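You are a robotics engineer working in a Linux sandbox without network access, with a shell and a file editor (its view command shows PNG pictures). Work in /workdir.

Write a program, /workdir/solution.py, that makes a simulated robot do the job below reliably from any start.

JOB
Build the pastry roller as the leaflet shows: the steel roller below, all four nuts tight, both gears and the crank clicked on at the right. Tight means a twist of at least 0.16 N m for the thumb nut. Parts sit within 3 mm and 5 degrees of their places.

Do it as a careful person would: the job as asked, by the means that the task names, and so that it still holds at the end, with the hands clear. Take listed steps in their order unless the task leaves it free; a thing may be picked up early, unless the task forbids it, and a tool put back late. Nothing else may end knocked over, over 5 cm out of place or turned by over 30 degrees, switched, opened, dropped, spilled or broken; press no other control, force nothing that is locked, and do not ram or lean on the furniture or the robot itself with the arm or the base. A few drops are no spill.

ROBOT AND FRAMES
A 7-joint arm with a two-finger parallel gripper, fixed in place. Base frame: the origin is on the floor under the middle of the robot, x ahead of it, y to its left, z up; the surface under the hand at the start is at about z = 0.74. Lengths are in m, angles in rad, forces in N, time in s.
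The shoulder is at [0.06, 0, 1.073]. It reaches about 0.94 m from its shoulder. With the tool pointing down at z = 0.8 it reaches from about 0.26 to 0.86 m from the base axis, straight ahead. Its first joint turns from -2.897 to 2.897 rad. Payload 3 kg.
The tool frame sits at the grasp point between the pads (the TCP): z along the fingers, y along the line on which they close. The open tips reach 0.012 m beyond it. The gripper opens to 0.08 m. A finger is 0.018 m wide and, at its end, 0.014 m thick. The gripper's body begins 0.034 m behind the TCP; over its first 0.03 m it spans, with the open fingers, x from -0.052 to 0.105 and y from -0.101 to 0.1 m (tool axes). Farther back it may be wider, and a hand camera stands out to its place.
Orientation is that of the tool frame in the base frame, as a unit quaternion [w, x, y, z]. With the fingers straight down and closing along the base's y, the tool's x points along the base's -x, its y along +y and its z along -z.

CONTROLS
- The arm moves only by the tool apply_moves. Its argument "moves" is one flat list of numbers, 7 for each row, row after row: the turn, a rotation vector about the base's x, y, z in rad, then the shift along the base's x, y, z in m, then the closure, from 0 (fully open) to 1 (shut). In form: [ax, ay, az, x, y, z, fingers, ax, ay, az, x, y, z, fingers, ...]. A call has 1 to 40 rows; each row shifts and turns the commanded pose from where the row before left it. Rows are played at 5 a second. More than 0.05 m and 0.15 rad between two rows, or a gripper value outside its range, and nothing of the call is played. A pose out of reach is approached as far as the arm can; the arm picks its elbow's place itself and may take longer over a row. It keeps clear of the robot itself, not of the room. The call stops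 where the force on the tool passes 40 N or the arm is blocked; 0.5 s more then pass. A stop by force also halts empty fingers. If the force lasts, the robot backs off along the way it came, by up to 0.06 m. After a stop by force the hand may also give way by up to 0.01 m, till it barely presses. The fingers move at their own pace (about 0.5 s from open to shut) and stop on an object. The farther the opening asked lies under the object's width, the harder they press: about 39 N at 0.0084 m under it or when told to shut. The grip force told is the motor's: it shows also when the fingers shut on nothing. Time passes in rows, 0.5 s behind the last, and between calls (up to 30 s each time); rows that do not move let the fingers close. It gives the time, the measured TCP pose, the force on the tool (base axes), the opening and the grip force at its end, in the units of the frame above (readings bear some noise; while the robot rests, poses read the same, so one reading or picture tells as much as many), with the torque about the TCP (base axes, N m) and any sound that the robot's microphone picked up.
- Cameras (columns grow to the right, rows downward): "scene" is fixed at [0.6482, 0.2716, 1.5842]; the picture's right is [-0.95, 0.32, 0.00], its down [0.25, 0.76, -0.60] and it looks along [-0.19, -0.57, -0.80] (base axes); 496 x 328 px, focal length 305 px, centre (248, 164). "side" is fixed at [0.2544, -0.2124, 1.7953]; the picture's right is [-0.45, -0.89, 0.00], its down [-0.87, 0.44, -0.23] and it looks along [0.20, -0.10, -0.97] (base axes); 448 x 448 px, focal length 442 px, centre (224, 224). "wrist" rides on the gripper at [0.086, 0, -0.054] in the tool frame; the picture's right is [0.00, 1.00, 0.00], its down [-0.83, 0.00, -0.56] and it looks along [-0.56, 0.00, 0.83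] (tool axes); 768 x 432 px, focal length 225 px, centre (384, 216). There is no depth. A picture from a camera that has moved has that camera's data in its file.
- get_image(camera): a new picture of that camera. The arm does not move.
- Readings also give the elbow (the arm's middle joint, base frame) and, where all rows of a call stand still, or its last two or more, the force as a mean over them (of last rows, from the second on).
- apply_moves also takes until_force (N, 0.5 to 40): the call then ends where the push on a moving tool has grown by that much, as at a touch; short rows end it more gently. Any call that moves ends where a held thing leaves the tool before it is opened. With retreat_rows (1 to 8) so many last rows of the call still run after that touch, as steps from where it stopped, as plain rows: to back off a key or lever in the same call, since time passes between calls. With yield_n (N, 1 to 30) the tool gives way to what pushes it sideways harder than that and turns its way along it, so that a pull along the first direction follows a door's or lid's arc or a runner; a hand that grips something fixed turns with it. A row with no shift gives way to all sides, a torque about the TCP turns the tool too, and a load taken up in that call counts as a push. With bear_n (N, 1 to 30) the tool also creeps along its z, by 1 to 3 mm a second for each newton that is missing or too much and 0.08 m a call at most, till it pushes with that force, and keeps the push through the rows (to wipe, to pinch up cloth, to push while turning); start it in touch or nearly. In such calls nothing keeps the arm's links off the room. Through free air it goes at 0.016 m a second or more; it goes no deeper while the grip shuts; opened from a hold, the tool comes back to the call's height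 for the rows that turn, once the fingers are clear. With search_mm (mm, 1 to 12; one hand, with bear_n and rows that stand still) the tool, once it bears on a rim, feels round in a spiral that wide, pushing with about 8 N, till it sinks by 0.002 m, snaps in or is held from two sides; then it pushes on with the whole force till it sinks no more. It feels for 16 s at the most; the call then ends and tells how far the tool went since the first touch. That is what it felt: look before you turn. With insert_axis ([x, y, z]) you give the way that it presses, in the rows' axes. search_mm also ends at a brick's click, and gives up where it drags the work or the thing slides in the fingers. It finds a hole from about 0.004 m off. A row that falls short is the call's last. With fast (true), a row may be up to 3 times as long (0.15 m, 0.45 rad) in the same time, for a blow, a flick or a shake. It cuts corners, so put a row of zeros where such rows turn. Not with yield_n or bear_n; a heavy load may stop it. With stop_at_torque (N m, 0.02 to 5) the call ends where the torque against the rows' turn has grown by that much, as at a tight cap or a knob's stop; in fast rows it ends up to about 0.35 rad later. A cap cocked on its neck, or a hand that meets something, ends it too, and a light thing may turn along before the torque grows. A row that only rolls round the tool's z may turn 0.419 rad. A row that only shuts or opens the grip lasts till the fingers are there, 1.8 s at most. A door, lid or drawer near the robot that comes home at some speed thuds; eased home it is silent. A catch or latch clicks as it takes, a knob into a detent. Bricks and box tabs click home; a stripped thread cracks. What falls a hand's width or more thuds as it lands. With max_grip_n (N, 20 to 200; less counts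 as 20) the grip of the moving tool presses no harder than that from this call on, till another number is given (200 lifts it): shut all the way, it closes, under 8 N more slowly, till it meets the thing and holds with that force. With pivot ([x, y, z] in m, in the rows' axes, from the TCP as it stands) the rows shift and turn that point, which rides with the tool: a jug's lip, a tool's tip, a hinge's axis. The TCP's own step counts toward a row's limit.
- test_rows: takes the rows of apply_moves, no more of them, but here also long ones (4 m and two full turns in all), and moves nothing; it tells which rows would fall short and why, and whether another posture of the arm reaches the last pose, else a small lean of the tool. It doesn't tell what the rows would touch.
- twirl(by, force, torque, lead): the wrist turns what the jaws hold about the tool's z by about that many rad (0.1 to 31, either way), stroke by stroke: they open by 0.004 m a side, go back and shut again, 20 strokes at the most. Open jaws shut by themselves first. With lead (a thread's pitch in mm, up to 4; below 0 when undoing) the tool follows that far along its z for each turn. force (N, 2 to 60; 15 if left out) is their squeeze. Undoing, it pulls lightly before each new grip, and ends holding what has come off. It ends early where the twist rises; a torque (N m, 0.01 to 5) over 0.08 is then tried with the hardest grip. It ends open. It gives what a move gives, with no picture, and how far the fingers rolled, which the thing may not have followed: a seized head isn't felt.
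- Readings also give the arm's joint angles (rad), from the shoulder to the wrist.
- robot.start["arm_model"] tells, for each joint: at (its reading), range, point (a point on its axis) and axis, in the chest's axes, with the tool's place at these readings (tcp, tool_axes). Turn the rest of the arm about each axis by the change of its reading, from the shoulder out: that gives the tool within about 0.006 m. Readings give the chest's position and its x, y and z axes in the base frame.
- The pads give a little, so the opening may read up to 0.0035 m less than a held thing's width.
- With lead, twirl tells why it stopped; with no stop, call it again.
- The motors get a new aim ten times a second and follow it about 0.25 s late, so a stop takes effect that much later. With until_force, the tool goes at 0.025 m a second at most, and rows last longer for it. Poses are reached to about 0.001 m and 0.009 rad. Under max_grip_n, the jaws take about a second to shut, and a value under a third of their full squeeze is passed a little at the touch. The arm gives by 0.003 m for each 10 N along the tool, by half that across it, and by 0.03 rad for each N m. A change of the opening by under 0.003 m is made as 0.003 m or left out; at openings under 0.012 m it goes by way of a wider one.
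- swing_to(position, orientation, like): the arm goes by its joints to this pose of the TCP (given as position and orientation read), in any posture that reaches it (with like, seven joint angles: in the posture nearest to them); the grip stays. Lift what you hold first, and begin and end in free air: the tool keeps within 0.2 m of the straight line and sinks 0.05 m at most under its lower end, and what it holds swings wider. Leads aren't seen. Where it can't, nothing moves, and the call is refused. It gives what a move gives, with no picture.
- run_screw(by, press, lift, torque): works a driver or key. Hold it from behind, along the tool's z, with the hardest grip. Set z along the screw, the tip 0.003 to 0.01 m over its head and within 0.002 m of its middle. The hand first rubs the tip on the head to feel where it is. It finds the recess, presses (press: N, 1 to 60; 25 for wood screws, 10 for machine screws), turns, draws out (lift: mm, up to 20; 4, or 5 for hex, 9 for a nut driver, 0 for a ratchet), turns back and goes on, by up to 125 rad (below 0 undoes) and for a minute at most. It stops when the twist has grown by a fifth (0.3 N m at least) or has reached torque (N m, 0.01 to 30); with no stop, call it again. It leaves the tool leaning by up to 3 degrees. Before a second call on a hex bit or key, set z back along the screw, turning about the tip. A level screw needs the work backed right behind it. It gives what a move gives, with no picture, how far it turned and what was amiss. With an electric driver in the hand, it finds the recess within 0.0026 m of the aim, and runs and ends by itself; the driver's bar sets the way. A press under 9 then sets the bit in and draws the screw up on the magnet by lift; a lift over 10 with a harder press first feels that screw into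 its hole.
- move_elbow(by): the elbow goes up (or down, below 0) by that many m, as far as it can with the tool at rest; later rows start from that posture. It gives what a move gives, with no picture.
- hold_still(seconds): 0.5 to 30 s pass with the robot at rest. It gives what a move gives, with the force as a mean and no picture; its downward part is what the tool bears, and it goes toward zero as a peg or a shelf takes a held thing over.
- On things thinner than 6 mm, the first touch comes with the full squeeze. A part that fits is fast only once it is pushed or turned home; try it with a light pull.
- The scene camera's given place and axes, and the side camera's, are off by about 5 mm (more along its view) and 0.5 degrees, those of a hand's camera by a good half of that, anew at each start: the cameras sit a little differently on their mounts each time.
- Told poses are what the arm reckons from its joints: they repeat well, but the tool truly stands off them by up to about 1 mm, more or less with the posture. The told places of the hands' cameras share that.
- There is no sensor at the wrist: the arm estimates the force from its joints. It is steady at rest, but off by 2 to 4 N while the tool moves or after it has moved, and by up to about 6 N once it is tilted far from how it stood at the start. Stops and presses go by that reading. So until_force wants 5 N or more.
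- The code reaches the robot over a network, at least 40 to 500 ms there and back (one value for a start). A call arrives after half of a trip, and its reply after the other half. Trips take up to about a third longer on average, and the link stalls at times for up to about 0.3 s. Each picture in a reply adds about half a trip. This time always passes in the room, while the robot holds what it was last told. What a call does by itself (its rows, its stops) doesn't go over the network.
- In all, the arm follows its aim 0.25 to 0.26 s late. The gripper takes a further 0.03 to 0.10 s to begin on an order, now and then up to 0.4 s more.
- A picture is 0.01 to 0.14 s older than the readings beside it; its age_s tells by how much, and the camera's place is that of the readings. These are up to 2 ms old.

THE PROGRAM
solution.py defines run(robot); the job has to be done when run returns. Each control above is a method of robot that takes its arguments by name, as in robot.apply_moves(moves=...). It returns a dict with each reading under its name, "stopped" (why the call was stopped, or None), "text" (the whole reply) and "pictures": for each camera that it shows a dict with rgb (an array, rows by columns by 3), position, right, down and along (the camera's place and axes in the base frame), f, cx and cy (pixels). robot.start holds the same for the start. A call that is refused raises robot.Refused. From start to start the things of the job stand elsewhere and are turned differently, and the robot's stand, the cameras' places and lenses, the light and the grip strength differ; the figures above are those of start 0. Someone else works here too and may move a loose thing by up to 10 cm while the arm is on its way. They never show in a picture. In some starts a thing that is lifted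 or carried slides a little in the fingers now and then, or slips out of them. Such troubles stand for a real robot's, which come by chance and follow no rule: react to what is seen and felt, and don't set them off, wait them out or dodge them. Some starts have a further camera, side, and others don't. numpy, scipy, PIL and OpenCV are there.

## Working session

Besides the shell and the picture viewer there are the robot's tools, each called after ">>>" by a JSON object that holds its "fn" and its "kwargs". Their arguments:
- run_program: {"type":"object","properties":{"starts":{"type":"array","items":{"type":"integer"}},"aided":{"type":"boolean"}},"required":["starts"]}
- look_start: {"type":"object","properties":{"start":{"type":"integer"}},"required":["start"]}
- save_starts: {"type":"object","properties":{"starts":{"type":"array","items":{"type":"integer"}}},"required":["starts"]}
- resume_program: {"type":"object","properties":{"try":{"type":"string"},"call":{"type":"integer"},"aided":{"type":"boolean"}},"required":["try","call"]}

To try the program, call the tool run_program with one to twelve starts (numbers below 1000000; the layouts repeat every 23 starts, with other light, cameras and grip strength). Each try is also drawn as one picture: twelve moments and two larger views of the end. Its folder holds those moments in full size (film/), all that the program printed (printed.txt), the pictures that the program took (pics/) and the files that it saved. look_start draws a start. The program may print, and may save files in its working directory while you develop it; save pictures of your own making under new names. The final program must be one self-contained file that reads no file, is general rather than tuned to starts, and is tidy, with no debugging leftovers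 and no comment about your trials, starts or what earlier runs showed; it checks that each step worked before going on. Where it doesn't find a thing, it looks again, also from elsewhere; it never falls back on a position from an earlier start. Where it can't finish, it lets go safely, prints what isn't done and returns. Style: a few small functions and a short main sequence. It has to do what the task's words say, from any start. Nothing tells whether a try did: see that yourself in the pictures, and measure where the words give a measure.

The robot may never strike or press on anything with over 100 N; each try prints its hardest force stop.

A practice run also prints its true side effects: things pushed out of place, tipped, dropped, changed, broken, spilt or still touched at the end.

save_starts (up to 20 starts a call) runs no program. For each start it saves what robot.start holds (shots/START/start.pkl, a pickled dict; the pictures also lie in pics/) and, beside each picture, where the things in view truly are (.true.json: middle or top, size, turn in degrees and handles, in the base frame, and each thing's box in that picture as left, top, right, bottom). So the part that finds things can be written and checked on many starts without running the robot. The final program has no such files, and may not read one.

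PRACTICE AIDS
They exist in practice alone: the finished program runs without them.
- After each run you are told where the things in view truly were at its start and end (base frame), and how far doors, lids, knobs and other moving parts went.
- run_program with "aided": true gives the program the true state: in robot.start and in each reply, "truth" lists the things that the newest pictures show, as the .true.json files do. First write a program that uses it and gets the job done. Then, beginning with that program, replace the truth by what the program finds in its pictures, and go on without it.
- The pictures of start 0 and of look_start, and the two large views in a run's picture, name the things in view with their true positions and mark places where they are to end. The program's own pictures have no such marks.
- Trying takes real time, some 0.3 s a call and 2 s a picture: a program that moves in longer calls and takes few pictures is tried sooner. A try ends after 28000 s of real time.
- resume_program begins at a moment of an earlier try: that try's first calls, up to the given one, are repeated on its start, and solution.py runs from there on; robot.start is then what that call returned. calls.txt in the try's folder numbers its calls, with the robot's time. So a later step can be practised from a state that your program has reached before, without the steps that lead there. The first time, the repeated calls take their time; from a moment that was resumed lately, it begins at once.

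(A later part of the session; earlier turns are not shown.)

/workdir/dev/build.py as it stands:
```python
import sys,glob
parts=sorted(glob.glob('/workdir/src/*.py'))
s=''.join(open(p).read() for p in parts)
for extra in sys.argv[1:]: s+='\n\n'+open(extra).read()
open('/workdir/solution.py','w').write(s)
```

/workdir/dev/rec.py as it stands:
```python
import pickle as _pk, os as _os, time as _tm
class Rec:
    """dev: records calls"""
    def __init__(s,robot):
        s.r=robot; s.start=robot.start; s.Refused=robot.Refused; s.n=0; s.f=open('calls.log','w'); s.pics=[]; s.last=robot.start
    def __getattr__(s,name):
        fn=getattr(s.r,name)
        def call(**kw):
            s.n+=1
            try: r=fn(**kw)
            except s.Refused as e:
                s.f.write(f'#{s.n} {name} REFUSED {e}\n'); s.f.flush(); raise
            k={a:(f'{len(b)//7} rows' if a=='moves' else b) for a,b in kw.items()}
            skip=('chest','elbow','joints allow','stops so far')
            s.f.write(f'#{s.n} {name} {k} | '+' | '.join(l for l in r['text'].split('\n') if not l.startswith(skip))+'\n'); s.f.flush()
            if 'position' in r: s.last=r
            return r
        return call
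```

```bash
cd /workdir && cat src/f_plan.py
```

```text
# ---------------------------------------------------------------- choosing a hold

PLAY, MARGIN, ROOMY, HOVER = 10 * MM, 2 * MM, 8 * MM, 28 * MM
TIPS = Shape(fingers(0)[::3]).corners
Goal = collections.namedtuple('Goal', 'frames way lead slide margin seat', defaults=(-Z, 40 * MM, 9.1 * MM, MARGIN, None))
Stance = collections.namedtuple('Stance', 'cost tool opening short', defaults=(None, None, 0))
Plan = collections.namedtuple('Plan', 'cost thing goal hold pick place', defaults=(None,) * 5)

# Ways to meet a light part askew, which the pads square up as they shut: turn, cost, wider opening.
SQUARE = [(np.eye(4), 0, 0)]
SKEWS = SQUARE + [(at(z=-0.3 * abs(bank)) @ turn(X, bank) @ turn(Z, yaw), 1 + (abs(bank) + abs(yaw)) / 20,
                   (0.1 * abs(bank) + 0.4 * abs(yaw)) * MM)
                  for bank in (0, -10, 10, -18, 18) for yaw in (0, -20, 20, -35, 35) if bank or yaw]


def goal_at(room, seat):
    frames = room.base.frame @ seat.frame @ max(seat.kind.twins, seat.kind.fits, key=len)
    return Goal(frames, room.base.frame[:3, :3] @ seat.way, seat.entry + HOVER, seat.slide, seat=seat)


def possible(room, tools):
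    """Which tool poses come from above, stay over the table and lie within reach."""
    lowest = (tools[..., 2, :3] @ hand(26).corners.T).min(-1) + tools[..., 2, 3]
    return (tools[..., 2, 2] < -0.24) & (lowest > room.table - ROOMY) & room.arm.model.within_reach(tools)


def stances(room, frames, hold, skews=SQUARE):
    """The ways to put the hand on a part in any of some poses, the most upright first."""
    turns, costs, wider = (np.array(column) for column in zip(*skews))
    tools = (frames @ hold.frame)[:, None] @ turns
    lean, bank = np.degrees(np.arccos(np.clip(-tools[..., 2, 2], -1, 1))), np.degrees(np.abs(tools[..., 2, 1]))
    costs = costs + lean / 45 + bank / 15
    found = [Stance(costs[i, j], tools[i, j], min(hold.width + PLAY + wider[j], OPEN))
             for i, j in np.argwhere(possible(room, tools))]
    return sorted(found, key=score)


def repetition(stance, miss):
    """How much a stance repeats one that failed, as a whole and in where the fingertips go."""
    tips = [carry(one.tool, np.outer((1, -1), Y) * (one.opening / 2 + 7 * MM)) for one in (stance, miss)]
    return 2 * (np.abs(stance.tool - miss.tool).max() < 0.02) + 4 * np.exp(-cdist(*tips).min() / 0.02)


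def pick_stances(room, thing, hold):
    found = stances(room, thing.frame @ thing.kind.twins, hold, SKEWS if hold.cost >= thing.kind.askew else SQUARE)
    return sorted([stance._replace(cost=stance.cost + sum(repetition(stance, miss) for miss in room.misses))
                   for stance in found], key=score)


def strain(room, poses, opening, cloud, margin=MARGIN):
    """How hard it is to take the open hand through the poses, or infinity."""
    gap = 1.0
    for tool in poses:
        gap = min(gap, room.clearance(tool, opening, cloud, ROOMY))
        if gap < margin:
            return np.inf
    model, joints = room.arm.model, room.posture(poses[-1], poses[0], cloud)
    if joints is None:
        return np.inf
    spare = np.minimum(joints - model.limits[:, 0], model.limits[:, 1] - joints)
    cramp = np.maximum(np.array([0.3, 0.3, 0.3, 0.9, 0.3, 0.3, 0.6]) - spare, 0).sum()
    return 0.5 * max(0, 1 - gap / ROOMY) + 2 * cramp + 0.03 * abs(joints[6] - model.limits[6].mean())


def judge_pick(room, stance, everything, rest):
    """Adds the cost of going in and lifting; each failed try asks for more room from the other things."""
    poses, lifts = [stance.tool @ at(z=-back) for back in (0, 15, 30, 50)], [at(z=up) @ stance.tool for up in (20, 45)]
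    cost = strain(room, poses, stance.opening, everything)
    if cost < np.inf:
        gap = min(hand(round(stance.opening / MM)).gap(rest, tool, ROOMY) for tool in poses + lifts)
        cost += np.inf if gap < MARGIN * min(1 + len(room.misses), 3) else 1 - gap / ROOMY
    return stance._replace(cost=stance.cost + cost)


def judge_place(room, stance, goal, rest):
    """Finds how far along the way in the hand can bring the part."""
    for short in np.linspace(0, goal.slide, int(goal.slide / (3 * MM)) + 1):
        if room.clearance(shift(-short * goal.way) @ stance.tool, stance.opening, rest, ROOMY) >= goal.margin:
            poses = [shift(-back * goal.way) @ stance.tool for back in np.linspace(short, goal.lead, 8)]
            loss = short / 0.06 + 2.5 * (short > 0 and goal.seat.kind in CLICKING) if goal.seat else short / 0.003
            cost = strain(room, poses, stance.opening, rest, goal.margin) + loss
            return stance._replace(cost=stance.cost + cost, short=short)
    return Stance(np.inf)


def best_stance(options, judge, limit=np.inf):
    best = Stance(np.inf)
    for stance in options:
        if stance.cost < min(best.cost, limit):
            best = min(best, judge(stance), key=score)
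    return best


def best_pick(room, thing, hold, everything, rest, limit=np.inf):
    return best_stance(pick_stances(room, thing, hold), lambda stance: judge_pick(room, stance, everything, rest), limit)


def best_place(room, hold, goal, rest):
    return best_stance(stances(room, goal.frames, hold), lambda stance: judge_place(room, stance, goal, rest))


def plan_hold(room, thing, goal, holds=None):
    """The best hold that serves both where the thing lies and at the goal, or None."""
    kind, everything, rest = thing.kind, room.cloud(), room.cloud(thing)
    options = []
    for hold in holds or kind.holds:
        places = stances(room, goal.frames, hold)
        picks = places and pick_stances(room, thing, hold)
        if picks:
            options.append((hold.cost + picks[0].cost + places[0].cost, hold))
    best = Plan(np.inf)
    for bound, hold in sorted(options, key=score):
        if bound < best.cost - 0.3:
            place = best_place(room, hold, goal, rest)
            cost = hold.cost + place.cost
            if cost < best.cost:
                pick = best_pick(room, thing, hold, everything, rest, best.cost - cost)
                best = min(best, Plan(cost + pick.cost, thing, goal, hold, pick, place), key=score)
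    return best if best.hold else None


def graspable(room, thing, *ignored, holds=None):
    """Whether the hand can take one of the holds on a thing where it lies."""
    rest = room.cloud(thing, *ignored)
    everything = np.asfortranarray(np.vstack([rest, thing.skin]))
    return any(judge_pick(room, stance, everything, rest).cost < np.inf
               for hold in holds or thing.kind.holds for stance in pick_stances(room, thing, hold))


def inside(room, point):
    """How far a point lies within the outline of the kit as it came, so surely on the table."""
    return cv2.pointPolygonTest(room.ground, tuple(point[:2]), True)


def free_spots(room, thing):
    """Bare places among the parts of the kit, the roomiest and handiest first."""
    spots = np.array([spot for spot in room.on_table(room.base.heart) + disc(0.55, 0.03) if inside(room, spot) > 0.04])
    roomy = np.minimum(cdist(spots[:, :2], room.cloud(thing)[::2, :2]).min(1), 0.14)
    merit = roomy - 0.3 * np.maximum(np.abs(np.linalg.norm(spots[:, :2], axis=1) - 0.58) - 0.08, 0)
    return spread(spots[np.argsort(-merit)], 0.07)


def resting_places(room, thing, lies=None):
    """Poses in which a thing can be put down for the time being: a free stand first, then the bare table."""
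    kind, rest = thing.kind, room.cloud(thing)
    stands = [stand.frame @ kind.rests[0] for stand in room.things if stand.kind is STANDS.get(kind) is RACK]
    bare = [shift(spot) @ turn(Z, heading) @ lie
            for spot in free_spots(room, thing) for lie in lies or kind.lies for heading in range(0, 360, 30)]
    return ([frame for frame in stands if Thing(kind, frame).gap(rest) > MM and apart(frame, thing.frame)[0] > 0.03]
            + [frame for frame in bare if Thing(kind, frame).gap(rest) > 10 * MM])


def plan_detour(room, thing, goal):
    """The first move of the shortest way to the goal over resting places, or None."""
    kind, rest = thing.kind, room.cloud(thing)
    stops = [Thing(kind, frame) for frame in resting_places(room, thing)]
    for _ in range(4 * graspable(room, thing, holds=kind.holds + kind.spares)):
        wanted = [hold for hold in kind.holds
                  if any(judge_place(room, stance, goal, rest).cost < np.inf for stance in stances(room, goal.frames, hold))]
        onward = [stop for stop in stops if wanted and graspable(room, stop, thing, holds=wanted)]
        if not onward:
            return None
        goal, stops = Goal(np.vstack([stop.frame @ kind.twins for stop in onward])), [s for s in stops if s not in onward]
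        plan = plan_hold(room, thing, goal) or plan_hold(room, thing, goal, kind.spares)
        if plan:
            return plan
    return None


def plan_toppling(room, thing):
    """A move that takes a leaning thing to the bare table, tilted further if that can be, to tip over there, or None."""
    kind, up = thing.kind, thing.frame[2, :3]
    wanted = max(np.vstack([(lie @ kind.twins)[:, 2, :3] for lie in kind.lies]), key=up.dot)
    angle = np.degrees(np.arccos(min(up @ wanted, 1)))
    for tilt in (min(angle, 30), 0) if angle > 8 else ():
        lean = kind.shape.lying(pose(thing.frame[:3, :3]) @ turn(unit(np.cross(wanted, up)), tilt))
        frames = [frame @ kind.twins for frame in resting_places(room, thing, [lean])]
        plan = frames and plan_hold(room, thing, Goal(np.vstack(frames)), kind.holds + kind.spares)
        if plan:
            return plan
    return None


def plan_aside(room, thing):
    """A move that takes a thing out of the way, lying as it does if that can be, or None."""
    frames = sorted(resting_places(room, thing), key=lambda frame: round(abs(frame[2, 3] - thing.frame[2, 3]), 2))
    return next(filter(None, (plan_hold(room, thing, Goal(frame @ thing.kind.twins)) for frame in frames[:24])), None)


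@functools.cache
def tip_poses():
    """Assorted poses of the shut hand with its tips a little behind and above the origin, the plainest first."""
    poses = []
    for heading, side, lean, aside, up, behind in np.random.default_rng(0).random((12000, 6)):
        tool = turn(Z, 360 * side) @ turn(Y, 45 * lean) @ turn(Z, 360 * heading) @ UPSIDE_DOWN
        tips = carry(tool, TIPS) / MM
        place = at(-tips[:, 0].max() - 4 - 10 * behind, 36 * aside - 18, 3 + 10 * up - tips[:, 2].min())
        poses.append((lean + 3 * abs(aside - 0.5) + up, place @ tool))
    return np.array([tool for _, tool in sorted(poses, key=score)])


def crowding(thing, cloud):
    """How much the points, the high ones most, hem a thing in."""
    offsets = cloud - thing.heart
    return np.exp(-np.linalg.norm(offsets[:, :2], axis=1) / 0.04) @ np.clip(offsets[:, 2], 0, 0.1)


def shoves(room, thing, heading, everything, rest):
    """Ever longer pushes towards a heading that give a thing more room, as (cost, thing as it would lie, plan)."""
    aim = shift(np.r_[thing.skin.mean(0)[:2], thing.skin[:, 2].min()]) @ turn(Z, heading)
    skin, least, crowds = carry(inverse(aim), thing.skin), min(thing.gap(rest), 0) - 3 * MM, [crowding(thing, rest)]
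    tools = aim @ shift(skin[np.abs(skin[:, 1]) < 14 * MM, 0].min(initial=0) * X) @ tip_poses()
    low = (tools[:, 2, :3] @ TIPS.T).min(1) + tools[:, 2, 3] < thing.skin[:, 2].max() - 3 * MM
    tools, steps = list(tools[possible(room, tools) & low][::-1]), [np.eye(4)]

    def serves(tool):
        return (room.clearance(tool, 0, everything, ROOMY) > MARGIN
                and strain(room, [step @ tool for step in steps], 0, rest) < np.inf
                and strain(room, [tool, at(z=25) @ tool, at(z=50) @ tool], 0, everything) < np.inf)

    for length in np.arange(1, 23) * 0.012:
        steps.insert(0, shift(length * aim[:3, 0]))
        ghost = Thing(thing.kind, steps[0] @ thing.frame)
        if ghost.gap(rest) < least:
            return
        if inside(room, ghost.heart) > -0.02 and crowding(ghost, rest) < 0.8 * crowds[-1]:
            while tools and not serves(tools[-1]):
                tools.pop()
            crowds.append(crowding(ghost, rest))
            for tool in tools[-1:]:
                plan = Plan(0, thing, pick=Stance(0, tool), place=Stance(0, steps[0] @ tool))
                yield crowds[-1] / crowds[0] + 3 * length, ghost, plan


def plan_shove(room, thing):
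    """A push that slides a thing to a place where it can be gripped, or else to a roomier one, or None."""
    everything, rest = room.cloud(), room.cloud(thing)
    headings = [bearing(one.frame[:3, 0]) + angle for one, step in ((room.base, 15), (thing, 90)) for angle in range(0, 360, step)]
    options = sorted((entry for heading in headings for entry in shoves(room, thing, heading, everything, rest)), key=score)
    useful = (plan for holds in (thing.kind.holds, thing.kind.spares) for _, ghost, plan in options[:40]
              if graspable(room, ghost, thing, holds=holds))
    roomiest = (plan for _, _, plan in sorted(options, key=lambda option: crowding(option[1], rest)))
    return next(itertools.chain(useful, roomiest), None)


def plan_foresight(room, seat):
    """A move for a loose part that could no longer be gripped once the seat is filled, or None."""
    ghost = Thing(seat.kind, room.base.frame @ seat.frame)
    near = [thing for thing in room.loose() if thing.kind not in (seat.kind, HOLDER)
            and cdist(thing.skin[::3], ghost.skin[::3]).min() < 0.13]
    room.things.append(ghost)
    doomed = [thing for thing in near if not graspable(room, thing) and graspable(room, thing, ghost)]
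    room.things.remove(ghost)
    return next(filter(None, (plan_aside(room, thing) for thing in doomed)), None)


def plan_clearing(room, thing):
    """A move for the nearest loose part that keeps the hand from a thing, or None."""
    near = sorted([(cdist(other.skin[::3], thing.skin[::3]).min(), other) for other in room.loose()
                   if other is not thing and other.kind.holds], key=score)
    near = [other for distance, other in near if distance < 0.12]
    for holds in (thing.kind.holds, thing.kind.spares):
        if not graspable(room, thing, holds=holds) and graspable(room, thing, *near, holds=holds):
            culprits = [other for other in near if graspable(room, thing, other, holds=holds)] or near
            return next(filter(None, (plan_aside(room, other) for other in culprits)), None)
    return None


def plan_step(room, seat):
    """The next move towards filling a seat: the part to its place if that can be, else a preparation."""
    goal, things = goal_at(room, seat), room.loose(seat.kind)
    plan = plan_foresight(room, seat) or min(filter(None, (plan_hold(room, thing, goal) for thing in things)),
                                             key=score, default=None)
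    fallbacks = (functools.partial(plan_detour, goal=goal), plan_toppling, plan_clearing, plan_shove)
    return plan or next(filter(None, (way(room, thing) for way in fallbacks for thing in things)), None)
```

```bash
cd /workdir && cat src/g_steps.py
```

```text
# ---------------------------------------------------------------- taking and letting go

SHOVES = either_way((0, 0, 0, 9, 0, 0), (0, 0, 0, 0, 9, 0), (0, 0, 12, 0, 0, 0))
SLIDES = either_way((0, 9, 0, 0, 0, 0), (0, 0, 0, 7, 0, 0), (0, 0, 0, 0, 0, 5), (0, 20, 0, 0, 0, 0), (0, 0, 0, 15, 0, 0))


def relook(room, thing):
    """Measures a loose thing anew from the hand's present place; gives the pose change that this makes."""
    view, others, before = room.look(), room.others(thing), thing.frame
    merit = refit(thing, view, ON_TABLE, others, SHOVES) * np.clip(2 * paint_share(thing, [view], others), 0.6, 1)
    if merit > DOUBTFUL and turn_about(thing, [view], others):
        raise Trouble(f'the {thing.kind.name} lies the other way round')
    thing.frame = min(thing.frame @ thing.kind.twins, key=lambda frame: apart(before, frame)[1])
    note('relook', round(merit, 2), rel(before, thing.frame).round(1))
    distance, angle = apart(before, thing.frame)
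    moved = distance > 6 * MM or angle > 8
    if merit < (SURE if moved else DOUBTFUL):
        thing.frame = before
        if thing not in room.fresh:
            room.forget(thing)
            raise Trouble(f'the {thing.kind.name} is not as it was')
    elif moved:
        raise Trouble(f'the {thing.kind.name} has moved')
    return thing.frame @ inverse(before)


def withdraw(room, distance=0.05):
    """Takes the open hand out by the first straight way that is clear, or else by the roomiest."""
    arm, cloud = room.arm, room.cloud()

    def roominess(way):
        poses = [shift(step * way) @ arm.tool for step in np.linspace(6 * MM, distance, 7)]
        reached = arm.model.solve(poses[-1], arm.joints) is not None
        return min(MARGIN, *(room.clearance(tool, arm.opening, cloud) for tool in poses)) - (not reached)

    back, inward = -arm.tool[:3, 2], unit((arm.model.shoulder - arm.tool[:3, 3]) * (1, 1, 0))
    way = max([back, Z, unit(back + Z), unit(back * (1, 1, 0)), unit(Z + inward)], key=roominess)
    arm.move(shift(distance * way) @ arm.aim, pace=0.015)


def sight(room):
    """Measures how the held thing sits in the fingers, believing in a slide only on good grounds; gives the picture."""
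    view, thing = room.look(), room.held
    slid, others, axes = Thing(thing.kind, thing.frame), room.others(), view.tool[:3, :3]
    merit = fit(thing, [view], STEADY, others, (4, 3, 2, 1.5, 1.5), axes)
    other = refit(slid, view, IN_HAND, others, SLIDES, axes)
    shown, left = (len(view.outline(one, others)) for one in (thing, slid))
    plain = left >= 0.7 * shown and len(view.outline(thing)) + len(view.outline(slid)) == shown + left
    if other > max(merit + (0.06 if min(shown, left) >= 48 else 0.35 if plain else 1), DOUBTFUL):
        thing.frame = slid.frame
    _before = room.in_hand  # dev
    room.in_hand = inverse(view.tool) @ thing.frame
    note('sight', round(merit, 2), round(other, 2), rel(inverse(_before), inverse(room.in_hand)).round(1), view=view)
    return view


def pick(room, plan):
    """Takes a thing as planned and lifts it."""
    arm, thing, width = room.arm, plan.thing, plan.hold.width
    arm.opening = plan.pick.opening
    room.misses.append(plan.pick)
    room.travel(plan.pick.tool @ at(z=-50), plan.pick.tool)
    room.misses.pop()
    tool, room.fresh = relook(room, thing) @ plan.pick.tool, []
    stopped = arm.steer(tool, pace=0.01, until_force=12)
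    if not stopped or apart(tool, arm.tool)[0] < 3 * MM:
        arm.jaws(*np.arange(arm.opening - 3 * MM, width - 3 * MM, -3 * MM), 0, 0)
    note('grip', stopped, round((arm.width - width) / MM, 1))
    if not width - 4.5 * MM < arm.width < width + 2 * MM or arm.width < 1.5 * MM:
        room.misses.append(plan.pick)
        arm.jaws(plan.pick.opening)
        room.forget(thing)
        raise Trouble(f'the grip on the {thing.kind.name} failed')
    room.held, room.in_hand, room.grip, room.origin = thing, inverse(plan.hold.frame), width, (thing.frame, tool)
    room.misses = []
    if thing.kind is FEED:
        room.lost += [(kind, thing.heart) for kind in KIT if kind.holds and room.lacks(kind)]
    room.expect_free(arm.move(shift(0.045 * Z) @ arm.aim, pace=0.015))
    sight(room)


def let_go(room):
    room.held = None
    room.arm.jaws(room.grip + 2 * MM, room.grip + PLAY)
    withdraw(room)


def hover(room, goal):
    """Brings the held thing to where its way to the goal begins; gives the picture, its place and the stance."""
    hold = Hold(inverse(room.in_hand), room.grip, 0)
    stance = best_place(room, hold, goal._replace(margin=0.3 * MM), room.cloud())
    if stance.cost == np.inf:
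        raise Trouble(f'the {room.held.kind.name} does not sit well in the hand')
    target = stance.tool @ room.in_hand
    room.travel(*(shift(-back * goal.way) @ stance.tool for back in (goal.lead, stance.short)))
    return sight(room), target, stance.short


def put_down(room, goal):
    """Sets the held thing down at a resting place."""
    thing, (_, target, short) = room.held, hover(room, goal)
    room.arm.steer(shift((short or -2 * MM) * Z) @ target @ inverse(room.in_hand), pace=0.005, until_force=8)
    room.expect_held()
    thing.frame = target
    let_go(room)


def shove(room, plan):
    """Pushes a thing along with the shut fingers; it has to be looked for again after that."""
    arm, thing = room.arm, plan.thing
    arm.opening = 3 * MM
    room.travel(at(z=50) @ plan.pick.tool, plan.place.tool)
    if not arm.steer(plan.pick.tool, pace=0.005, until_force=8):
        arm.move(plan.place.tool, pace=0.005, until_force=15)
    note('shoved', (arm.tool - plan.place.tool)[:3, 3] / MM, arm.reply['force'], arm.reply['stopped'])
    thing.frame = shift((arm.tool - plan.pick.tool)[:3, 3] * (1, 1, 0)) @ thing.frame
    room.forget(thing)
    withdraw(room)


# ---------------------------------------------------------------- fitting

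HOME, TWIST = 1.9 * MM, 0.25
TWIRLING = holds((0, 0, 5.5), 28, Y, -Z, (0, 2, -2, 4, -4))
NUDGES = [touch._replace(width=-PLAY) for touch in pushes(3, range(10, 61, 5))]


def track_base(room, views):
    """Follows the base through small shifts; tells whether the pictures show it about where it was."""
    others = [thing for thing in room.things if thing is not room.base]
    steady, shifted = Thing(room.base.kind, room.base.frame), Thing(room.base.kind, room.base.frame)
    merit = fit(steady, views, (0.05, 0.05, 0.2, 1.5, 1.5, 0.5), others, (4, 3, 2, 1.5, 1.5))
    other = fit(shifted, views, (0.1, 0.1, 5, 5, 5, 0.5), others, (16, 12, 8, 6, 4, 3, 2, 1.5, 1.5))
    note('base', round(merit, 2), round(other, 2), rel(room.base.frame, steady.frame).round(1)[2:], rel(room.base.frame, shifted.frame).round(1)[2:])
    if max(merit, other) > DOUBTFUL:
        room.move_base(shifted.frame if other > merit + 0.05 else steady.frame)
    return max(merit, other) > DOUBTFUL


def view_base(room, point):
    """Pictures of a point of the base from three sides, which also settle where the base stands now."""
    views, kind = looks(room, point, ((-60, 55), (0, 50), (60, 55)), 0.2), room.base.kind
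    if not track_base(room, views):
        wide = looks(room, room.base.heart + 0.05 * Z, ((-50, 60), (0, 56), (50, 60)), 0.32)
        places = [(view, room.on_table(room.base.heart), 0.15) for view in wide]
        for merit, base in candidates(kind, kind.rests, places, wide, [])[:1]:
            note('base found', round(merit, 2), rel(room.base.frame, base.frame).round(1))
            room.move_base(base.frame if merit > DOUBTFUL else room.base.frame)
    return views


def lacking(room, thing, seat):
    """How far a thing stands before its seat, along the way in."""
    return (inverse(room.base.frame) @ thing.frame - seat.frame)[:3, 3] @ -seat.way


def insert(room, seat):
    """Lines the held part up with its guide by sight and pushes it along; tells whether it went."""
    arm, thing, goal, snaps = room.arm, room.held, goal_at(room, seat), room.arm.snaps
    view, target, short = hover(room, goal)
    target, must_click = inverse(room.base.frame) @ target, seat.kind in CLICKING and not short
    if not track_base(room, [view]):
        view_base(room, room.base.heart + 0.08 * Z)
        return False

    def tool_at(back):
        return room.base.frame @ shift(-back * seat.way) @ target @ inverse(room.in_hand)

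    for back in (14 * MM, 4 * MM):
        room.expect_free(arm.steer(tool_at(seat.entry + back), pace=0.01))
        sight(room)
    arm.steer(tool_at(short or -3 * MM), pace=0.005, until_force=seat.push)
    for attempt in range(4):
        room.expect_held()
        sight(room)
        note('went', round(lacking(room, thing, seat) / MM, 1), round(short / MM, 1), arm.reply['force'], arm.snaps)
        enough = seat.leeway + (max(short, seat.slide) if attempt else short)
        if arm.snaps > snaps if must_click else lacking(room, thing, seat) < enough:
            return True
        if attempt == 0 and lacking(room, thing, seat) > seat.entry - 6 * MM:
            arm.move(rest=3, bear_n=10, search_mm=4, insert_axis=goal.way.tolist())
            room.expect_held()
        if attempt < 3 and np.array(arm.reply['force']) @ -goal.way < 15:
            rest = lacking(room, Thing(thing.kind, arm.tool @ room.in_hand), seat) - (short or -3 * MM)
            arm.move(shift(rest * goal.way) @ arm.aim, pace=0.004, until_force=seat.push)
    arm.move(shift((lacking(room, thing, seat) - goal.lead) * goal.way) @ arm.aim, pace=0.01)
    room.expect_held()
    return False


def deliver(room, seat):
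    thing, snaps = room.held, room.arm.snaps
    if not any(insert(room, seat) for _ in range(3)):
        raise Trouble(f'the {thing.kind.name} does not go on')
    thing.seat, thing.fast = seat, room.arm.snaps > snaps
    let_go(room)


def match_on_guide(room, seat, views):
    """The part on the guide of a seat that best explains the pictures, as (merit, thing)."""
    others = [thing for thing in room.others() if thing.seat is not seat]
    backs = np.arange(0, seat.entry + 2 * MM, 3 * MM if len(seat.kind.fits) == 1 else 8 * MM)
    things = [Thing(seat.kind, room.base.frame @ shift(-back * seat.way) @ seat.frame @ spin)
              for back in backs for spin in seat.kind.fits]
    return max(((settle(thing, views, others, (2,) * 6) - 0.04 * (lacking(room, thing, seat) > HOME), thing)
                for thing in things), key=score)


def inspect(room, seat):
    """Finds how far the part on a seat's guide is from home, looking from more sides if it seems not to be."""
    views = [room.look()]
    merit, seen = match_on_guide(room, seat, views)
    note('inspect', round(merit, 2), rel(room.base.frame @ seat.frame, seen.frame).round(1), view=views[0], things=[seen])
    if merit < SURE or lacking(room, seen, seat) > HOME * (1 + (seat.kind in CLICKING)):
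        views = view_base(room, seen.heart)
        merit, seen = match_on_guide(room, seat, views)
        note('again', round(merit, 2), rel(room.base.frame @ seat.frame, seen.frame).round(1), view=views[-1], things=[seen])
    turn_about(seen, views, [thing for thing in room.others() if thing.seat is not seat])
    return seen if merit > FAIR else None


def prod(room, touches, goal, cloud, force):
    """Pushes with the fingertips along a goal's way, till they meet the force or are a little beyond the goal."""
    arm = room.arm
    stance = min((best_place(room, touch, goal, cloud) for touch in touches), key=score)
    if stance.cost < np.inf:
        arm.opening = stance.opening
        start, end = (shift(-back * goal.way) @ stance.tool for back in (goal.lead, stance.short or -4 * MM))
        room.travel(start, end)
        arm.move(end, pace=0.004, until_force=force)
        note('pressed', round(stance.cost, 1), bool(arm.reply['stopped']), arm.reply['force'], arm.snaps, view=True)
        arm.move(start, pace=0.01)


def centre_roller(room, seat):
    """Nudges the roller under a bearing inwards by the end of its shaft, to get its collar out of the way."""
    under = [built for built in room.built if built.kind in (STEEL, WOODEN)][-1]
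    outward = UPRIGHT if seat.frame[0, 3] > 0 else HALF_TURN
    end = room.base.frame @ under.frame @ outward @ shift(carry(outward, under.kind.shape.corners)[:, 0].max() * X)
    prod(room, NUDGES, Goal(end[None], -end[:3, 0], 12 * MM, 0), room.cloud(), 8)


def press_home(room, thing):
    """Pushes a part along its guide."""
    height, snaps = lacking(room, thing, thing.seat), room.arm.snaps
    if thing.kind in (DOUBLE, COVER) and height < 8 * MM:
        centre_roller(room, thing.seat)
    slide = 0 if thing.kind in CLICKING else max(height - 3 * MM, 0)
    goal = goal_at(room, thing.seat)._replace(lead=height + 15 * MM, slide=slide)
    prod(room, thing.kind.pushes, goal, room.cloud(thing), 16)
    thing.fast = thing.fast or room.arm.snaps > snaps


def tighten(room, nut):
    """Runs a nut down its post till the twist is reached."""
    arm, height = room.arm, lacking(room, nut, nut.seat)
    leaning = (best_place(room, hold, goal_at(room, nut.seat), room.cloud(nut)) for hold in TWIRLING)
    stance = next((stance for stance in leaning if stance.cost < np.inf), None)
    if not stance:
        raise Hopeless('the thumb nut is out of reach')
    arm.opening = stance.opening
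    room.travel(shift((height + 0.03) * Z) @ stance.tool, stance.tool)
    for _ in range(6):
        room.expect_free(arm.steer(shift(height * Z) @ stance.tool, pace=0.01))
        stopped = arm.act('twirl', by=15, lead=PITCH, torque=TWIST)
        height = max(height - arm.reply['fingers rolled'] / (2 * np.pi) * PITCH * MM, 0)
        note('twirl', stopped, arm.reply['fingers rolled'], round(height / MM, 1), round((arm.tool - stance.tool)[2, 3] / MM, 1))
        if stopped:
            nut.fast = 'torque asked for' in stopped
            break
    withdraw(room)


def secure(room, seat):
    """Checks the part on a seat; tells whether it is home and fast, and otherwise works on it."""
    thing, seen = room.seated(seat), inspect(room, seat)
    if not seen or lacking(room, seen, seat) > seat.entry - 3 * MM:
        room.forget(thing)
        raise Trouble(f'the {seat.kind.name} is not on its guide')
    thing.frame = seen.frame
    if min(apart(thing.frame, frame)[1] for frame in goal_at(room, seat).frames) > 90:
        thing.seat, room.fresh = None, [thing]
        raise Trouble(f'the {seat.kind.name} is the wrong way round')
    if seat.kind in CLICKING and thing.fast:
        return True
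    if lacking(room, thing, seat) < HOME and (thing.fast or seat.kind not in (NUT, *CLICKING)):
        return True
    if seat.kind is NUT:
        tighten(room, thing)
    elif seat.kind.pushes:
        press_home(room, thing)
    else:
        thing.seat, room.fresh = None, [thing]
    return False


def put_back(room):
    """Sets the held thing down where it came from, or else at a resting place, or else just as it was taken."""
    thing, hold, cloud = room.held, Hold(inverse(room.in_hand), room.grip, 0), room.cloud()
    for frame in [room.origin[0], *resting_places(room, thing)]:
        goal = Goal(frame @ thing.kind.twins)
        if best_place(room, hold, goal, cloud).cost < np.inf:
            return put_down(room, goal)
    room.travel(shift(0.06 * Z) @ room.origin[1], room.origin[1])
    room.arm.steer(room.origin[1], pace=0.005, until_force=8)
    room.forget(thing)
    let_go(room)


def recover(room, seat):
    """After a trouble: measures the base anew, frees the hand, and notices a part that fell onto its guide."""
    if not room.held and room.clearance(room.arm.tool, room.arm.opening, room.cloud()) < 20 * MM:
        withdraw(room)
    views = view_base(room, carry(room.base.frame, seat.frame[:3, 3]))
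    if room.held:
        put_back(room)
    elif room.lacks(seat.kind) and not room.seated(seat):
        merit, seen = match_on_guide(room, seat, views)
        if merit > FAIR and lacking(room, seen, seat) < seat.entry - 3 * MM:
            seen.seat = seat
            room.things.append(seen)


def fetch(room, seat):
    """Moves one part: to the seat if that can be, else so as to prepare that."""
    lost, room.lost = room.lost, []
    for kind, point in lost:
        if room.lacks(kind):
            find_near(room, kind, point)
    if not room.loose(seat.kind):
        find(room, seat.kind)
    plan = plan_step(room, seat)
    if not plan:
        for thing in room.loose(seat.kind):
            room.spurned.append(thing.heart)
            room.forget(thing)
        room.misses = []
        raise Trouble(f'the {seat.kind.name} cannot be gripped')
    if not plan.hold:
        return shove(room, plan)
    note('plan', plan.thing.kind.name, bool(plan.goal.seat), round(plan.cost, 1), rel(np.eye(4), plan.hold.frame).round(0))
    pick(room, plan)
    if plan.goal.seat:
        deliver(room, seat)
    else:
        put_down(room, plan.goal)


def fill(room, seat):
    """Gets a part into a seat, starting over from what can be seen whenever a step goes wrong."""
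    troubles, troubled = collections.Counter(), False
    for _ in range(40):
        try:
            if troubled:
                recover(room, seat)
                troubled = False
            elif not room.seated(seat):
                fetch(room, seat)
            elif secure(room, seat):
                return room.merge(room.seated(seat))
        except Trouble as trouble:
            print(f'{seat.kind.name}: {trouble}')
            note('TROUBLE', str(trouble), view=True)
            troubles[str(trouble)] += 1
            if troubles[str(trouble)] > 5 or isinstance(trouble, Hopeless):
                raise
            troubled = True
    raise Trouble(f'the {seat.kind.name} is not fitted')
```

```bash
cd /workdir && cat src/c_vision.py src/c_vision2.py
```

```text
# ---------------------------------------------------------------- seeing

MOUNT = at(86.2, 0, -55.5) @ turn(Y, -34.2) @ turn(Z, 90)
ON_TABLE = (0.2, 0.2, 20, 20, 20, 0.5)
ANYWHERE = (10, 10, 10, 10, 10, 10)
IN_HAND = (2, 8, 2, 6, 1, 5)
STEADY = (0.4, 0.7, 0.4, 0.7, 0.3, 0.5)
MOUNTING = (0.5, 0.5, 0.5, 4, 4, 4)

# A paint: the ranges of its hue in degrees, of its saturation, and of its brightness beside that of the table.
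PAINTS = {'red': ((-20, 14), (0.3, 1), (0.3, 9)), 'brown': ((5, 33), (0.15, 0.85), (0.15, 1.1)),
          'wood': ((18, 44), (0.2, 0.85), (0.3, 9)), 'yellow': ((35, 62), (0.3, 1), (0.25, 9)),
          'teal': ((145, 195), (0.18, 1), (0.2, 9)), 'blue': ((200, 260), (0.15, 1), (0.15, 9)),
          'black': ((-30, 330), (0, 0.25), (0, 0.58)), 'white': ((-30, 330), (0, 0.2), (0.42, 9)),
          'steel': ((-30, 330), (0, 0.2), (0.35, 9)), 'cream': ((-30, 330), (0, 0.25), (0.6, 9)),
          'mirror': ((-30, 330), (0, 0.45), (0.2, 9))}


class Thing:
    """One part, where it is believed to be, the seat that it fills, and whether it is fast there."""

    def __init__(self, kind, frame):
        self.kind, self.frame, self.seat, self.fast = kind, frame, None, False

    @property
    def skin(self):
        return carry(self.frame, self.kind.shape.skin)

    def gap(self, points):
        return self.kind.shape.gap(points, self.frame)

    @property
    def heart(self):
        return carry(self.frame, self.kind.shape.heart)

    def hides(self, points, eye, grow=-0.2 * MM):
        local = inverse(self.frame)
        return self.kind.shape.hides(carry(local, points), carry(local, eye), grow)


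def fingers(width):
    half = width / 2 / MM
    return [box(x, (side * (half + inner), side * (half + outer)), z) for side in (1, -1)
            for x, inner, outer, z in ((18, 0, 14, (-8, 11.6)), (20, 2, 21, (-20, -8)), (22, 3, 28, (-35, -20)))]


class View:
    """A picture of the hand's camera. The lens is the camera's true pose in the frame of the told one."""

    def __init__(self, picture, width, lens):
        axes = np.array([picture['right'], picture['down'], picture['along']]).T
        self.told = pose(Rotation.from_matrix(axes).as_matrix(), picture['position'])
        self.tool, self.camera = self.told @ inverse(MOUNT), self.told @ lens
        self.focal, self.centre = picture['f'], np.array([picture['cx'], picture['cy']]) - 0.5
        self.image = cv2.GaussianBlur(np.asarray(picture['rgb'], np.float32), (0, 0), 0.6)
        self.size, self.ignored = np.array(self.image.shape[1::-1]), np.zeros(self.image.shape[:2], np.uint8)
        self.hand = None if width is None else Shape([box(42, 206, (-100, -35)), *fingers(width)])

    def edge_distance(self):
        """For each of eight directions, how far each pixel lies from an edge that runs about that way."""
        right, down = (cv2.Sobel(self.image, cv2.CV_32F, *order) for order in ((1, 0), (0, 1)))
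        doubled = np.arctan2((2 * right * down).sum(2), (right ** 2 - down ** 2).sum(2))
        edges = cv2.Canny(self.image.astype(np.uint8), 20, 40, L2gradient=True) > 0
        masks = [edges & (np.cos(doubled - way * np.pi / 4) > 0.75) for way in range(8)]
        return np.float16([np.minimum(cv2.distanceTransform(np.uint8(~mask), cv2.DIST_L2, 3), 999) for mask in masks])

    def colours(self):
        """Hue, saturation and brightness, with the grey of the table taken as white."""
        samples = self.image[::4, ::4].reshape(-1, 3)
        greys = samples[(samples.min(1) > 0.85 * samples.max(1)) & (samples.min(1) > 90)]
        grey = np.percentile(greys, 60, axis=0) if len(greys) else 160
        colours = cv2.cvtColor(np.float32((self.image + 1) / grey), cv2.COLOR_RGB2HSV)
        colours[..., 0] = (colours[..., 0] + 30) % 360 - 30
        return np.float16(colours)

    def ignore(self, thing):
        """From now on leaves out the piece of the picture that a thing fills."""
        points = thing.skin[carry(inverse(self.camera), thing.skin)[:, 2] > 0.02]
        if len(points) and not self.ignored.any():
            cv2.fillConvexPoly(self.ignored, cv2.convexHull(np.int32(self.project(points))), 1)
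            self.edge_distance[:, self.ignored > 0] = 999

    def painted(self, points, paint):
        """Which of the points show in a paint's colour."""
        (low, high), (columns, rows) = np.transpose(PAINTS[paint]), self.pixels(points)
        return ((self.colours[rows, columns] >= low) & (self.colours[rows, columns] <= high)).all(-1)

    def project(self, points):
        local = carry(inverse(self.camera), points)
        return local[..., :2] / np.maximum(local[..., 2:], 1e-3) * self.focal + self.centre

    def pixels(self, points):
        return np.moveaxis(np.clip(self.project(points) + 0.5, 0, self.size - 1).astype(int), -1, 0)

    def sees(self, points, others=()):
        """Which points lie in the picture, with neither the hand nor other things before them."""
        pixels = self.project(points)
        seen = ((pixels > 4) & (pixels < self.size - 5)).all(1)
        seen[seen] = self.ignored[tuple(pixels[seen].astype(int).T[::-1])] == 0
        if self.hand:
            seen[seen] = ~self.hand.hides(carry(inverse(self.tool), points[seen]), MOUNT[:3, 3], 2.5 * MM)
        for other in others:
            seen[seen] = ~other.hides(points[seen], self.camera[:3, 3])
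        return seen

    def outline(self, thing, others=()):
        """The thing's visible edges, as points and directions in its own frame."""
        eye = carry(inverse(thing.frame), self.camera[:3, 3])
        edges = (thing.kind.close if np.linalg.norm(eye) < 0.115 else thing.kind.shape).outline(eye)
        return edges[self.sees(carry(thing.frame, edges[:, :3]), others)]

    def normals(self, frame, edges):
        pixels = self.project(carry(frame, edges[:, :3]))
        along = unit(self.project(carry(frame, edges[:, :3] + 1e-4 * edges[:, 3:])) - pixels)
        return pixels, along[:, ::-1] * (1, -1)

    def offsets(self, pixels, normals, reach):
        """How far along each normal the picture has an edge, and how far that edge can be trusted."""
        steps = np.arange(-reach - 1, reach + 1.01, 0.5)
        grid, along = pixels[:, None] + steps[:, None] * normals[:, None], normals[:, None, ::-1] * (1, -1)
        profile = sum(cv2.remap(self.image, (grid + side * along).astype(np.float32), None, cv2.INTER_CUBIC)
                      for side in (-1, 0, 1)) / 3
        slope = np.linalg.norm(profile[:, 2:] - profile[:, :-2], axis=2)
        peak = (slope[:, 1:-1] >= slope[:, :-2]) & (slope[:, 1:-1] > slope[:, 2:])
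        merit = peak * np.sqrt(slope[:, 1:-1]) * np.exp(-(steps[2:-2] / reach) ** 2)
        best = merit.argmax(1)
        before, here, after = (slope[np.arange(len(best)), best + i] for i in range(3))
        offsets = steps[best + 2] + 0.25 * (before - after) / np.minimum(before - 2 * here + after, -1e-6)
        return np.clip(offsets, -reach, reach), np.clip((here - 3) / 10, 0, 1) * (merit.max(1) > 0)

    def equations(self, frame, edges, reach):
        """How the edges move in the picture with a twist of the thing and of the lens, and how far they should."""
        pixels, normals = self.normals(frame, edges)
        points = carry(frame, edges[:, :3])
        local = carry(inverse(self.camera), points)
        slope = np.c_[normals, -(normals * local[:, :2]).sum(1) / local[:, 2]] * self.focal / local[:, 2:]
        outer = slope @ self.camera[:3, :3].T
        return np.c_[np.cross(points - frame[:3, 3], outer), outer, -np.cross(local, slope), -slope,
                     np.transpose(self.offsets(pixels, normals, reach))]


def fit(thing, views, slack, others=(), reaches=(8, 6, 4, 3, 2, 1.5, 1.5), axes=np.eye(3), lens_slack=(0,) * 6):
    """Moves the thing, and the lens if it has slack, till its edges lie on those in the pictures.

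    A slack holds the likely errors: three turns in degrees and three shifts in mm, along the given axes.
    Tells the share of the edges that were matched.
    """
    units = np.tile(np.repeat([np.radians(1), MM], 3), 2) * np.r_[slack, lens_slack]
    basis = np.eye(12)
    basis[:3, :3] = basis[3:6, 3:6] = axes
    basis, total, share = basis * units, np.zeros(12), 0.0
    for count, reach in enumerate(reaches):
        if count % 3 == 0:
            outlines = [(view, view.outline(thing, others)) for view in views]
        rows = [view.equations(thing.frame, edges, reach) for view, edges in outlines if len(edges)]
        if sum(map(len, rows)) < 12:
            return 0.0
        rows, step = np.vstack(rows), np.zeros(12)
        slopes, offsets, trust = rows[:, :12] @ basis, rows[:, 12], rows[:, 13]
        for _ in range(5):
            weights = trust / (1 + ((offsets - slopes @ step) / (0.25 * reach)) ** 2) / reach
            step = np.linalg.solve((slopes.T * weights) @ slopes + np.eye(12), (slopes.T * weights) @ offsets - total)
        total, change = total + step, basis @ step
        thing.frame, share = twisted(thing.frame, change[:6]), np.mean(trust * (np.abs(offsets - slopes @ step) < 0.8))
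        for view in views:
            view.camera = view.camera @ twisted(np.eye(4), change[6:])
    return share


# ---------------------------------------------------------------- finding things

DOUBTFUL, FAIR, SURE = 0.33, 0.48, 0.62


@functools.lru_cache(4000)
def rough_outline(shape, eye):
    edges = shape.outline(np.array(eye))
    return edges[::len(edges) // 60 + 1]


def disc(radius, spacing):
    ticks = np.arange(-(radius // spacing), radius // spacing + 1) * spacing
    spots = np.stack(np.meshgrid(ticks, ticks, [0]), -1).reshape(-1, 3)
    return spots[np.linalg.norm(spots, axis=1) <= radius]


def spread(points, spacing):
    """The first three of the points that keep a distance from each other."""
    chosen = []
    for point in points:
        if len(chosen) < 3 and all(np.linalg.norm(point - other) > spacing for other in chosen):
            chosen.append(point)
    return chosen


def likeness(view, shape, frame, shifts, blur):
    """For each shift of a pose, how near the shape's edges come to edges of the picture that run the same way."""
    eye = carry(inverse(frame), view.camera[:3, 3])
    edges = rough_outline(shape, tuple(np.round(eye / 0.06) * 0.06 + MM))
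    normals = view.normals(frame, edges)[1]
    ways = np.round(np.arctan2(normals[:, 1], normals[:, 0]) * 8 / np.pi).astype(int) % 8
    columns, rows = view.pixels(carry(frame, edges[:, :3]) + shifts[:, None])
    reach = max(1.5 * blur * view.focal / np.linalg.norm(eye), 2)
    return np.maximum(1 - view.edge_distance[ways, rows, columns] / reach, 0).sum(1) / max(len(edges), 1)


def scan(view, shape, frame, spots, headings, blur):
    """The best poses from turning a shape about its heart and putting that over the spots, as (likeness, pose)."""
    middle, found = spots.mean(0), []
    centred = shift(-carry(frame, shape.heart) * (1, 1, 0)) @ frame
    for heading in headings:
        turned = shift(middle) @ turn(Z, heading) @ centred
        scores = likeness(view, shape, turned, spots - middle, blur)
        found += [(scores[i], shift(spots[i] - middle) @ turned) for i in np.argsort(-scores)[:3]]
    return found


def guesses(view, kind, rest, middle, radius, others):
    """Poses near a place, at its height, in which a resting part would look much like what the picture shows."""
    shape, rest = kind.shape, shift(middle * Z) @ rest
    blur = max(3 * MM, 0.07 * np.linalg.norm(shape.corners - shape.heart, axis=1).max())
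    hearts = middle * (1, 1, 0) + disc(radius, 1.3 * blur) + carry(rest, shape.heart) * Z
    hearts = hearts[view.painted(hearts[:, None] + blur * np.array([X, -X, Y, -Y]), kind.paint).any(1)]
    spots = hearts[view.sees(hearts, others)] * (1, 1, 0)
    period = min([angle for angle in (15, 180) if kind.alike(turn(Z, angle) @ rest, rest)] + [360])
    cells = np.round(spots / 0.12) @ (1, 1000, 0)
    rough = [guess for cell in np.unique(cells)
             for guess in scan(view, shape, rest, spots[cells == cell], range(0, period, 10), blur)]
    fine = []
    for _, frame in strongest(rough, shape, 4, 2 * blur):
        spots = carry(frame, shape.heart) * (1, 1, 0) + disc(1.5 * blur, 0.3 * blur)
        for way in range(0, period, 180):
            fine.append(max(scan(view, shape, frame, spots, way + np.arange(-6, 7, 2), 0.4 * blur), key=score))
    return fine


def score(entry):
    return entry[0]


def strongest(scored, shape, count, spacing):
    """The best of the scored poses, no two of them nearly the same."""
    kept, corners = [], []
    for entry in sorted(scored, key=score, reverse=True):
        here = carry(entry[1], np.array([shape.heart, shape.corners[0]]))
        if len(kept) < count and all(np.abs(here - there).max() > spacing for there in corners):
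            kept.append(entry)
            corners.append(here)
    return kept


def paint_share(thing, views, others):
    """How much of what shows of the thing's main solid has its paint."""
    points = carry(thing.frame, thing.kind.shape.spots)
    inward = 0.1 * thing.heart + 0.9 * points
    marks = [view.painted(inward[view.sees(points, [thing, *others])], thing.kind.paint) for view in views]
    return np.concatenate(marks + [[0]]).mean()


def best_views(views, thing, others, count):
    """The views that see a thing from nearest by and most from above."""
    corners = carry(thing.frame, thing.kind.shape.corners[::len(thing.kind.shape.solids)])
    seeing = [view for view in views if view.sees(0.7 * corners + 0.3 * thing.heart, others).sum() > 2]
    sights = [view.camera[:3, 3] - thing.heart for view in seeing]
    return [seeing[i] for i in np.argsort([sight @ sight / max(sight[2], MM) for sight in sights])[:count]]


def settle(thing, views, others, slack=ON_TABLE):
    """Fits a thing to the pictures that show it best; tells how well its edges and its paint agree with them."""
    views = best_views(views, thing, others, 3)
    share = fit(thing, views, slack, others, (10, 8, 6) * (slack is ANYWHERE) + (5, 4, 3, 2, 1.5, 1.5))
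    return share * min(1, 1.5 * paint_share(thing, views, others))


def evidence(thing, views, others):
    """By how much the thing's edges that the pictures show outweigh those that they lack."""
    outlines = [(view, view.outline(thing, others)) for view in views]
    matches = [view.offsets(*view.normals(thing.frame, edges), 2) for view, edges in outlines if len(edges)]
    return sum((trust * (np.abs(offsets) < 1.2) - 0.4).sum() for offsets, trust in matches)


def turn_about(thing, views, others, margin=6):
    """Turns a thing end for end where the pictures clearly show it so; tells whether it did."""
    heart = shift(thing.kind.shape.heart)
    turned = [Thing(thing.kind, thing.frame @ heart @ turn(axis, 180) @ inverse(heart))
              for axis in (X, Y, Z) if not thing.kind.alike(UPRIGHT, turn(axis, 180))]
    weight, best = max(((evidence(other, views, others), other) for other in turned), key=score, default=(0, None))
    clearly = weight > max(evidence(thing, views, others), 0) + margin * len(views)
    if clearly:
        thing.frame = best.frame
    return clearly


def rate(thing, views, others, slack=ON_TABLE):
    """Fits a thing that may or may not be there; gives the merit of the belief, which is low if little of it shows."""
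    merit, handicap = settle(thing, views, others, slack), 0.04 * (slack is ANYWHERE) + 0.15 * thing.kind.crisp
    if merit < DOUBTFUL or not thing.kind.holds:
        return merit - handicap
    views = best_views(views, thing, others, 3)
    if turn_about(thing, views, others, 0.5):
        merit = settle(thing, views, others, slack)
    shown = evidence(thing, views, others) / len(thing.kind.shape.outline(thing.frame[2, :3]))
    return min(merit - handicap, 0.3 + 0.45 * shown)


def candidates(kind, rests, places, views, others, askew=False):
    """Things of a kind that the views may show at the places (view, middle, radius), as (merit, thing), best first.

    The leaflet is left out of the pictures, since its drawings would pass for parts.
    """
    for view, other in itertools.product(views, others):
        if other.kind is LEAFLET:
            view.ignore(other)
    scored = [guess for view, middle, radius in places for rest in rests
              for guess in guesses(view, kind, rest, middle, radius, others)]
    trials = [(Thing(kind, frame), slack) for _, frame in strongest(scored, kind.shape, 10 + 2 * len(rests), 3 * MM)
              for slack in [ON_TABLE] + [ANYWHERE] * askew]
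    return sorted([(rate(thing, views, others, slack), thing) for thing, slack in trials], key=score, reverse=True)


def refit(thing, view, slack, others, nudges, axes=np.eye(3)):
    """Fits a thing to one picture, from nudged poses too unless it matches well at once; tells how well."""
    best, start = 0.0, thing.frame
    for nudge in [np.zeros(6), *nudges]:
        trial = Thing(thing.kind, twisted(start, np.r_[axes @ np.radians(nudge[:3]), axes @ nudge[3:] * MM]))
        share = fit(trial, [view], slack, others, (12, 8, 6, 4, 3, 2, 1.5, 1.5), axes)
        if share > best + 0.04:
            best, thing.frame = share, trial.frame
        if best > 0.75:
            break
    return best


def either_way(*steps):
    return [sign * np.array(step) for step in steps for sign in (1, -1)]
```

```bash
cd /workdir && ls runs | tail -60 | tr '\n' ' '; ls runs/*/state_0_*.pkl | tr '\n' ' '; cat dev/mk.sh; cat dev/lg.sh; cat dev/r_all.py; cat dev/ends.py
```

```text
033_start21 033_start22 034_start16 035_start16 036_start0 036_start1 036_start3 036_start4 036_start5 036_start6 036_start7 036_start8 037_start6 038_start69 038_start72 038_start74 038_start75 038_start76 038_start77 038_start79 038_start85 038_start86 038_start87 038_start88 038_start89 039_start101 039_start102 039_start103 039_start104 039_start105 039_start106 039_start107 039_start94 040_start117 040_start119 040_start124 040_start127 040_start129 040_start130 040_start131 040_start133 041_start138 041_start141 041_start143 041_start144 041_start145 041_start146 041_start148 041_start149 042_start144 043_start143 044_start138 045_start150 045_start151 045_start152 045_start153 045_start154 045_start155 045_start156 045_start157 runs/024_start32/state_0_35.pkl runs/024_start46/state_0_23.pkl runs/025_start46/state_0_45.pkl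 runs/025_start6/state_0_77.pkl runs/029_start0/state_0_87.pkl runs/029_start10/state_0_71.pkl runs/029_start3/state_0_49.pkl runs/029_start5/state_0_74.pkl runs/029_start7/state_0_72.pkl runs/029_start8/state_0_91.pkl runs/030_start1/state_0_91.pkl runs/030_start11/state_0_92.pkl runs/030_start12/state_0_49.pkl runs/030_start13/state_0_74.pkl runs/030_start14/state_0_88.pkl runs/030_start15/state_0_104.pkl runs/030_start2/state_0_113.pkl runs/030_start4/state_0_78.pkl runs/030_start9/state_0_79.pkl runs/033_start16/state_0_78.pkl runs/033_start17/state_0_79.pkl runs/033_start18/state_0_211.pkl runs/033_start19/state_0_104.pkl runs/033_start2/state_0_112.pkl runs/033_start20/state_0_141.pkl runs/033_start21/state_0_208.pkl runs/033_start22/state_0_77.pkl runs/036_start0/state_0_155.pkl runs/036_start1/state_0_108.pkl runs/036_start3/state_0_276.pkl runs/036_start4/state_0_95.pkl runs/036_start5/state_0_78.pkl runs/036_start6/state_0_234.pkl runs/036_start7/state_0_102.pkl runs/036_start8/state_0_78.pkl runs/038_start69/state_0_53.pkl runs/038_start72/state_0_96.pkl runs/038_start75/state_0_53.pkl runs/038_start76/state_0_76.pkl runs/038_start79/state_0_77.pkl runs/038_start85/state_0_82.pkl runs/038_start87/state_0_54.pkl runs/038_start88/state_0_108.pkl runs/038_start89/state_0_80.pkl runs/039_start101/state_0_93.pkl runs/039_start102/state_0_89.pkl runs/039_start103/state_0_95.pkl runs/039_start104/state_0_211.pkl runs/039_start105/state_0_93.pkl runs/039_start106/state_0_96.pkl runs/039_start107/state_0_71.pkl runs/039_start94/state_0_101.pkl runs/041_start138/state_0_54.pkl runs/041_start141/state_0_83.pkl runs/041_start143/state_0_78.pkl runs/041_start144/state_0_171.pkl runs/041_start145/state_0_77.pkl runs/041_start146/state_0_78.pkl runs/041_start148/state_0_73.pkl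 runs/041_start149/state_0_97.pkl runs/045_start150/state_0_81.pkl runs/045_start151/state_0_76.pkl runs/045_start152/state_0_131.pkl runs/045_start153/state_0_68.pkl runs/045_start154/state_0_120.pkl runs/045_start155/state_0_95.pkl runs/045_start156/state_0_105.pkl runs/045_start157/state_0_94.pkl cd /workdir && python3 dev/build.py dev/rec.py dev/aid.py "$@" && python3 -m py_compile solution.py
for d in /workdir/runs/$1_start${2:-*}; do echo "== ${d##*_}"; grep -E 'DROP|TROUBLE|spot|doubted|GAVE|END|shoved|missing|pressed|base found|plan .* False' $d/log.txt | sed 's/the force on the tool passed its limit at 40 N.*/40N/; s/TROUBLE the /T /; s/ bearing//; s/\[[^]]*\] 0.0 $//' | cut -c1-${3:-96}; done
def run(robot):
    room=dev_room(robot); survey(room); note('missing',[k.name for k in KIT if room.lacks(k)],'yaw err',[round((t['yaw']-bearing(room.base.frame[:3,0])+180)%360-180) for t in robot.start.get('truth') or [] if 'base' in t['name']][:1],rel(np.eye(4),room.lens).round(1)); dev_build(room)
import sys,glob,cv2,numpy as np,json
ims=[]
for d in sorted(glob.glob(f'/workdir/runs/{sys.argv[1]}_start*')):
    fs=sorted([f for f in glob.glob(d+'/pics/*wrist.png')],key=lambda f:int(f.split('/')[-1].split('_')[0]))
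    a=cv2.imread(fs[-1])[::-1,::-1][:,130:640]; a=cv2.resize(a,(354,300),interpolation=cv2.INTER_AREA)
    b=cv2.imread(sorted(glob.glob(d+'/film/*.png'))[-1]); h,w=b.shape[:2]
    hsv=cv2.cvtColor(b,cv2.COLOR_BGR2HSV); m=((hsv[...,0]>75)&(hsv[...,0]<98)&(hsv[...,1]>110)); m[:int(h*.2)]=0
    ys,xs=np.nonzero(m); cx,cy=(int(np.median(xs)),int(np.median(ys))-int(h*.04)) if len(xs) else (w//2,h//2); r=int(w*0.14)
    b=cv2.copyMakeBorder(b,r,r,r,r,0)[cy:cy+2*r,cx:cx+2*r]; b=cv2.resize(b,(354,300),interpolation=cv2.INTER_CUBIC)
    im=np.hstack([a,b]); cv2.putText(im,d.split('start')[-1],(4,22),0,0.8,(0,0,255),2); ims.append(im)
while len(ims)%2: ims.append(ims[0]*0)
cv2.imwrite('/workdir/tmp/a.png',np.vstack([np.hstack(ims[i:i+2]) for i in range(0,len(ims),2)]))
```

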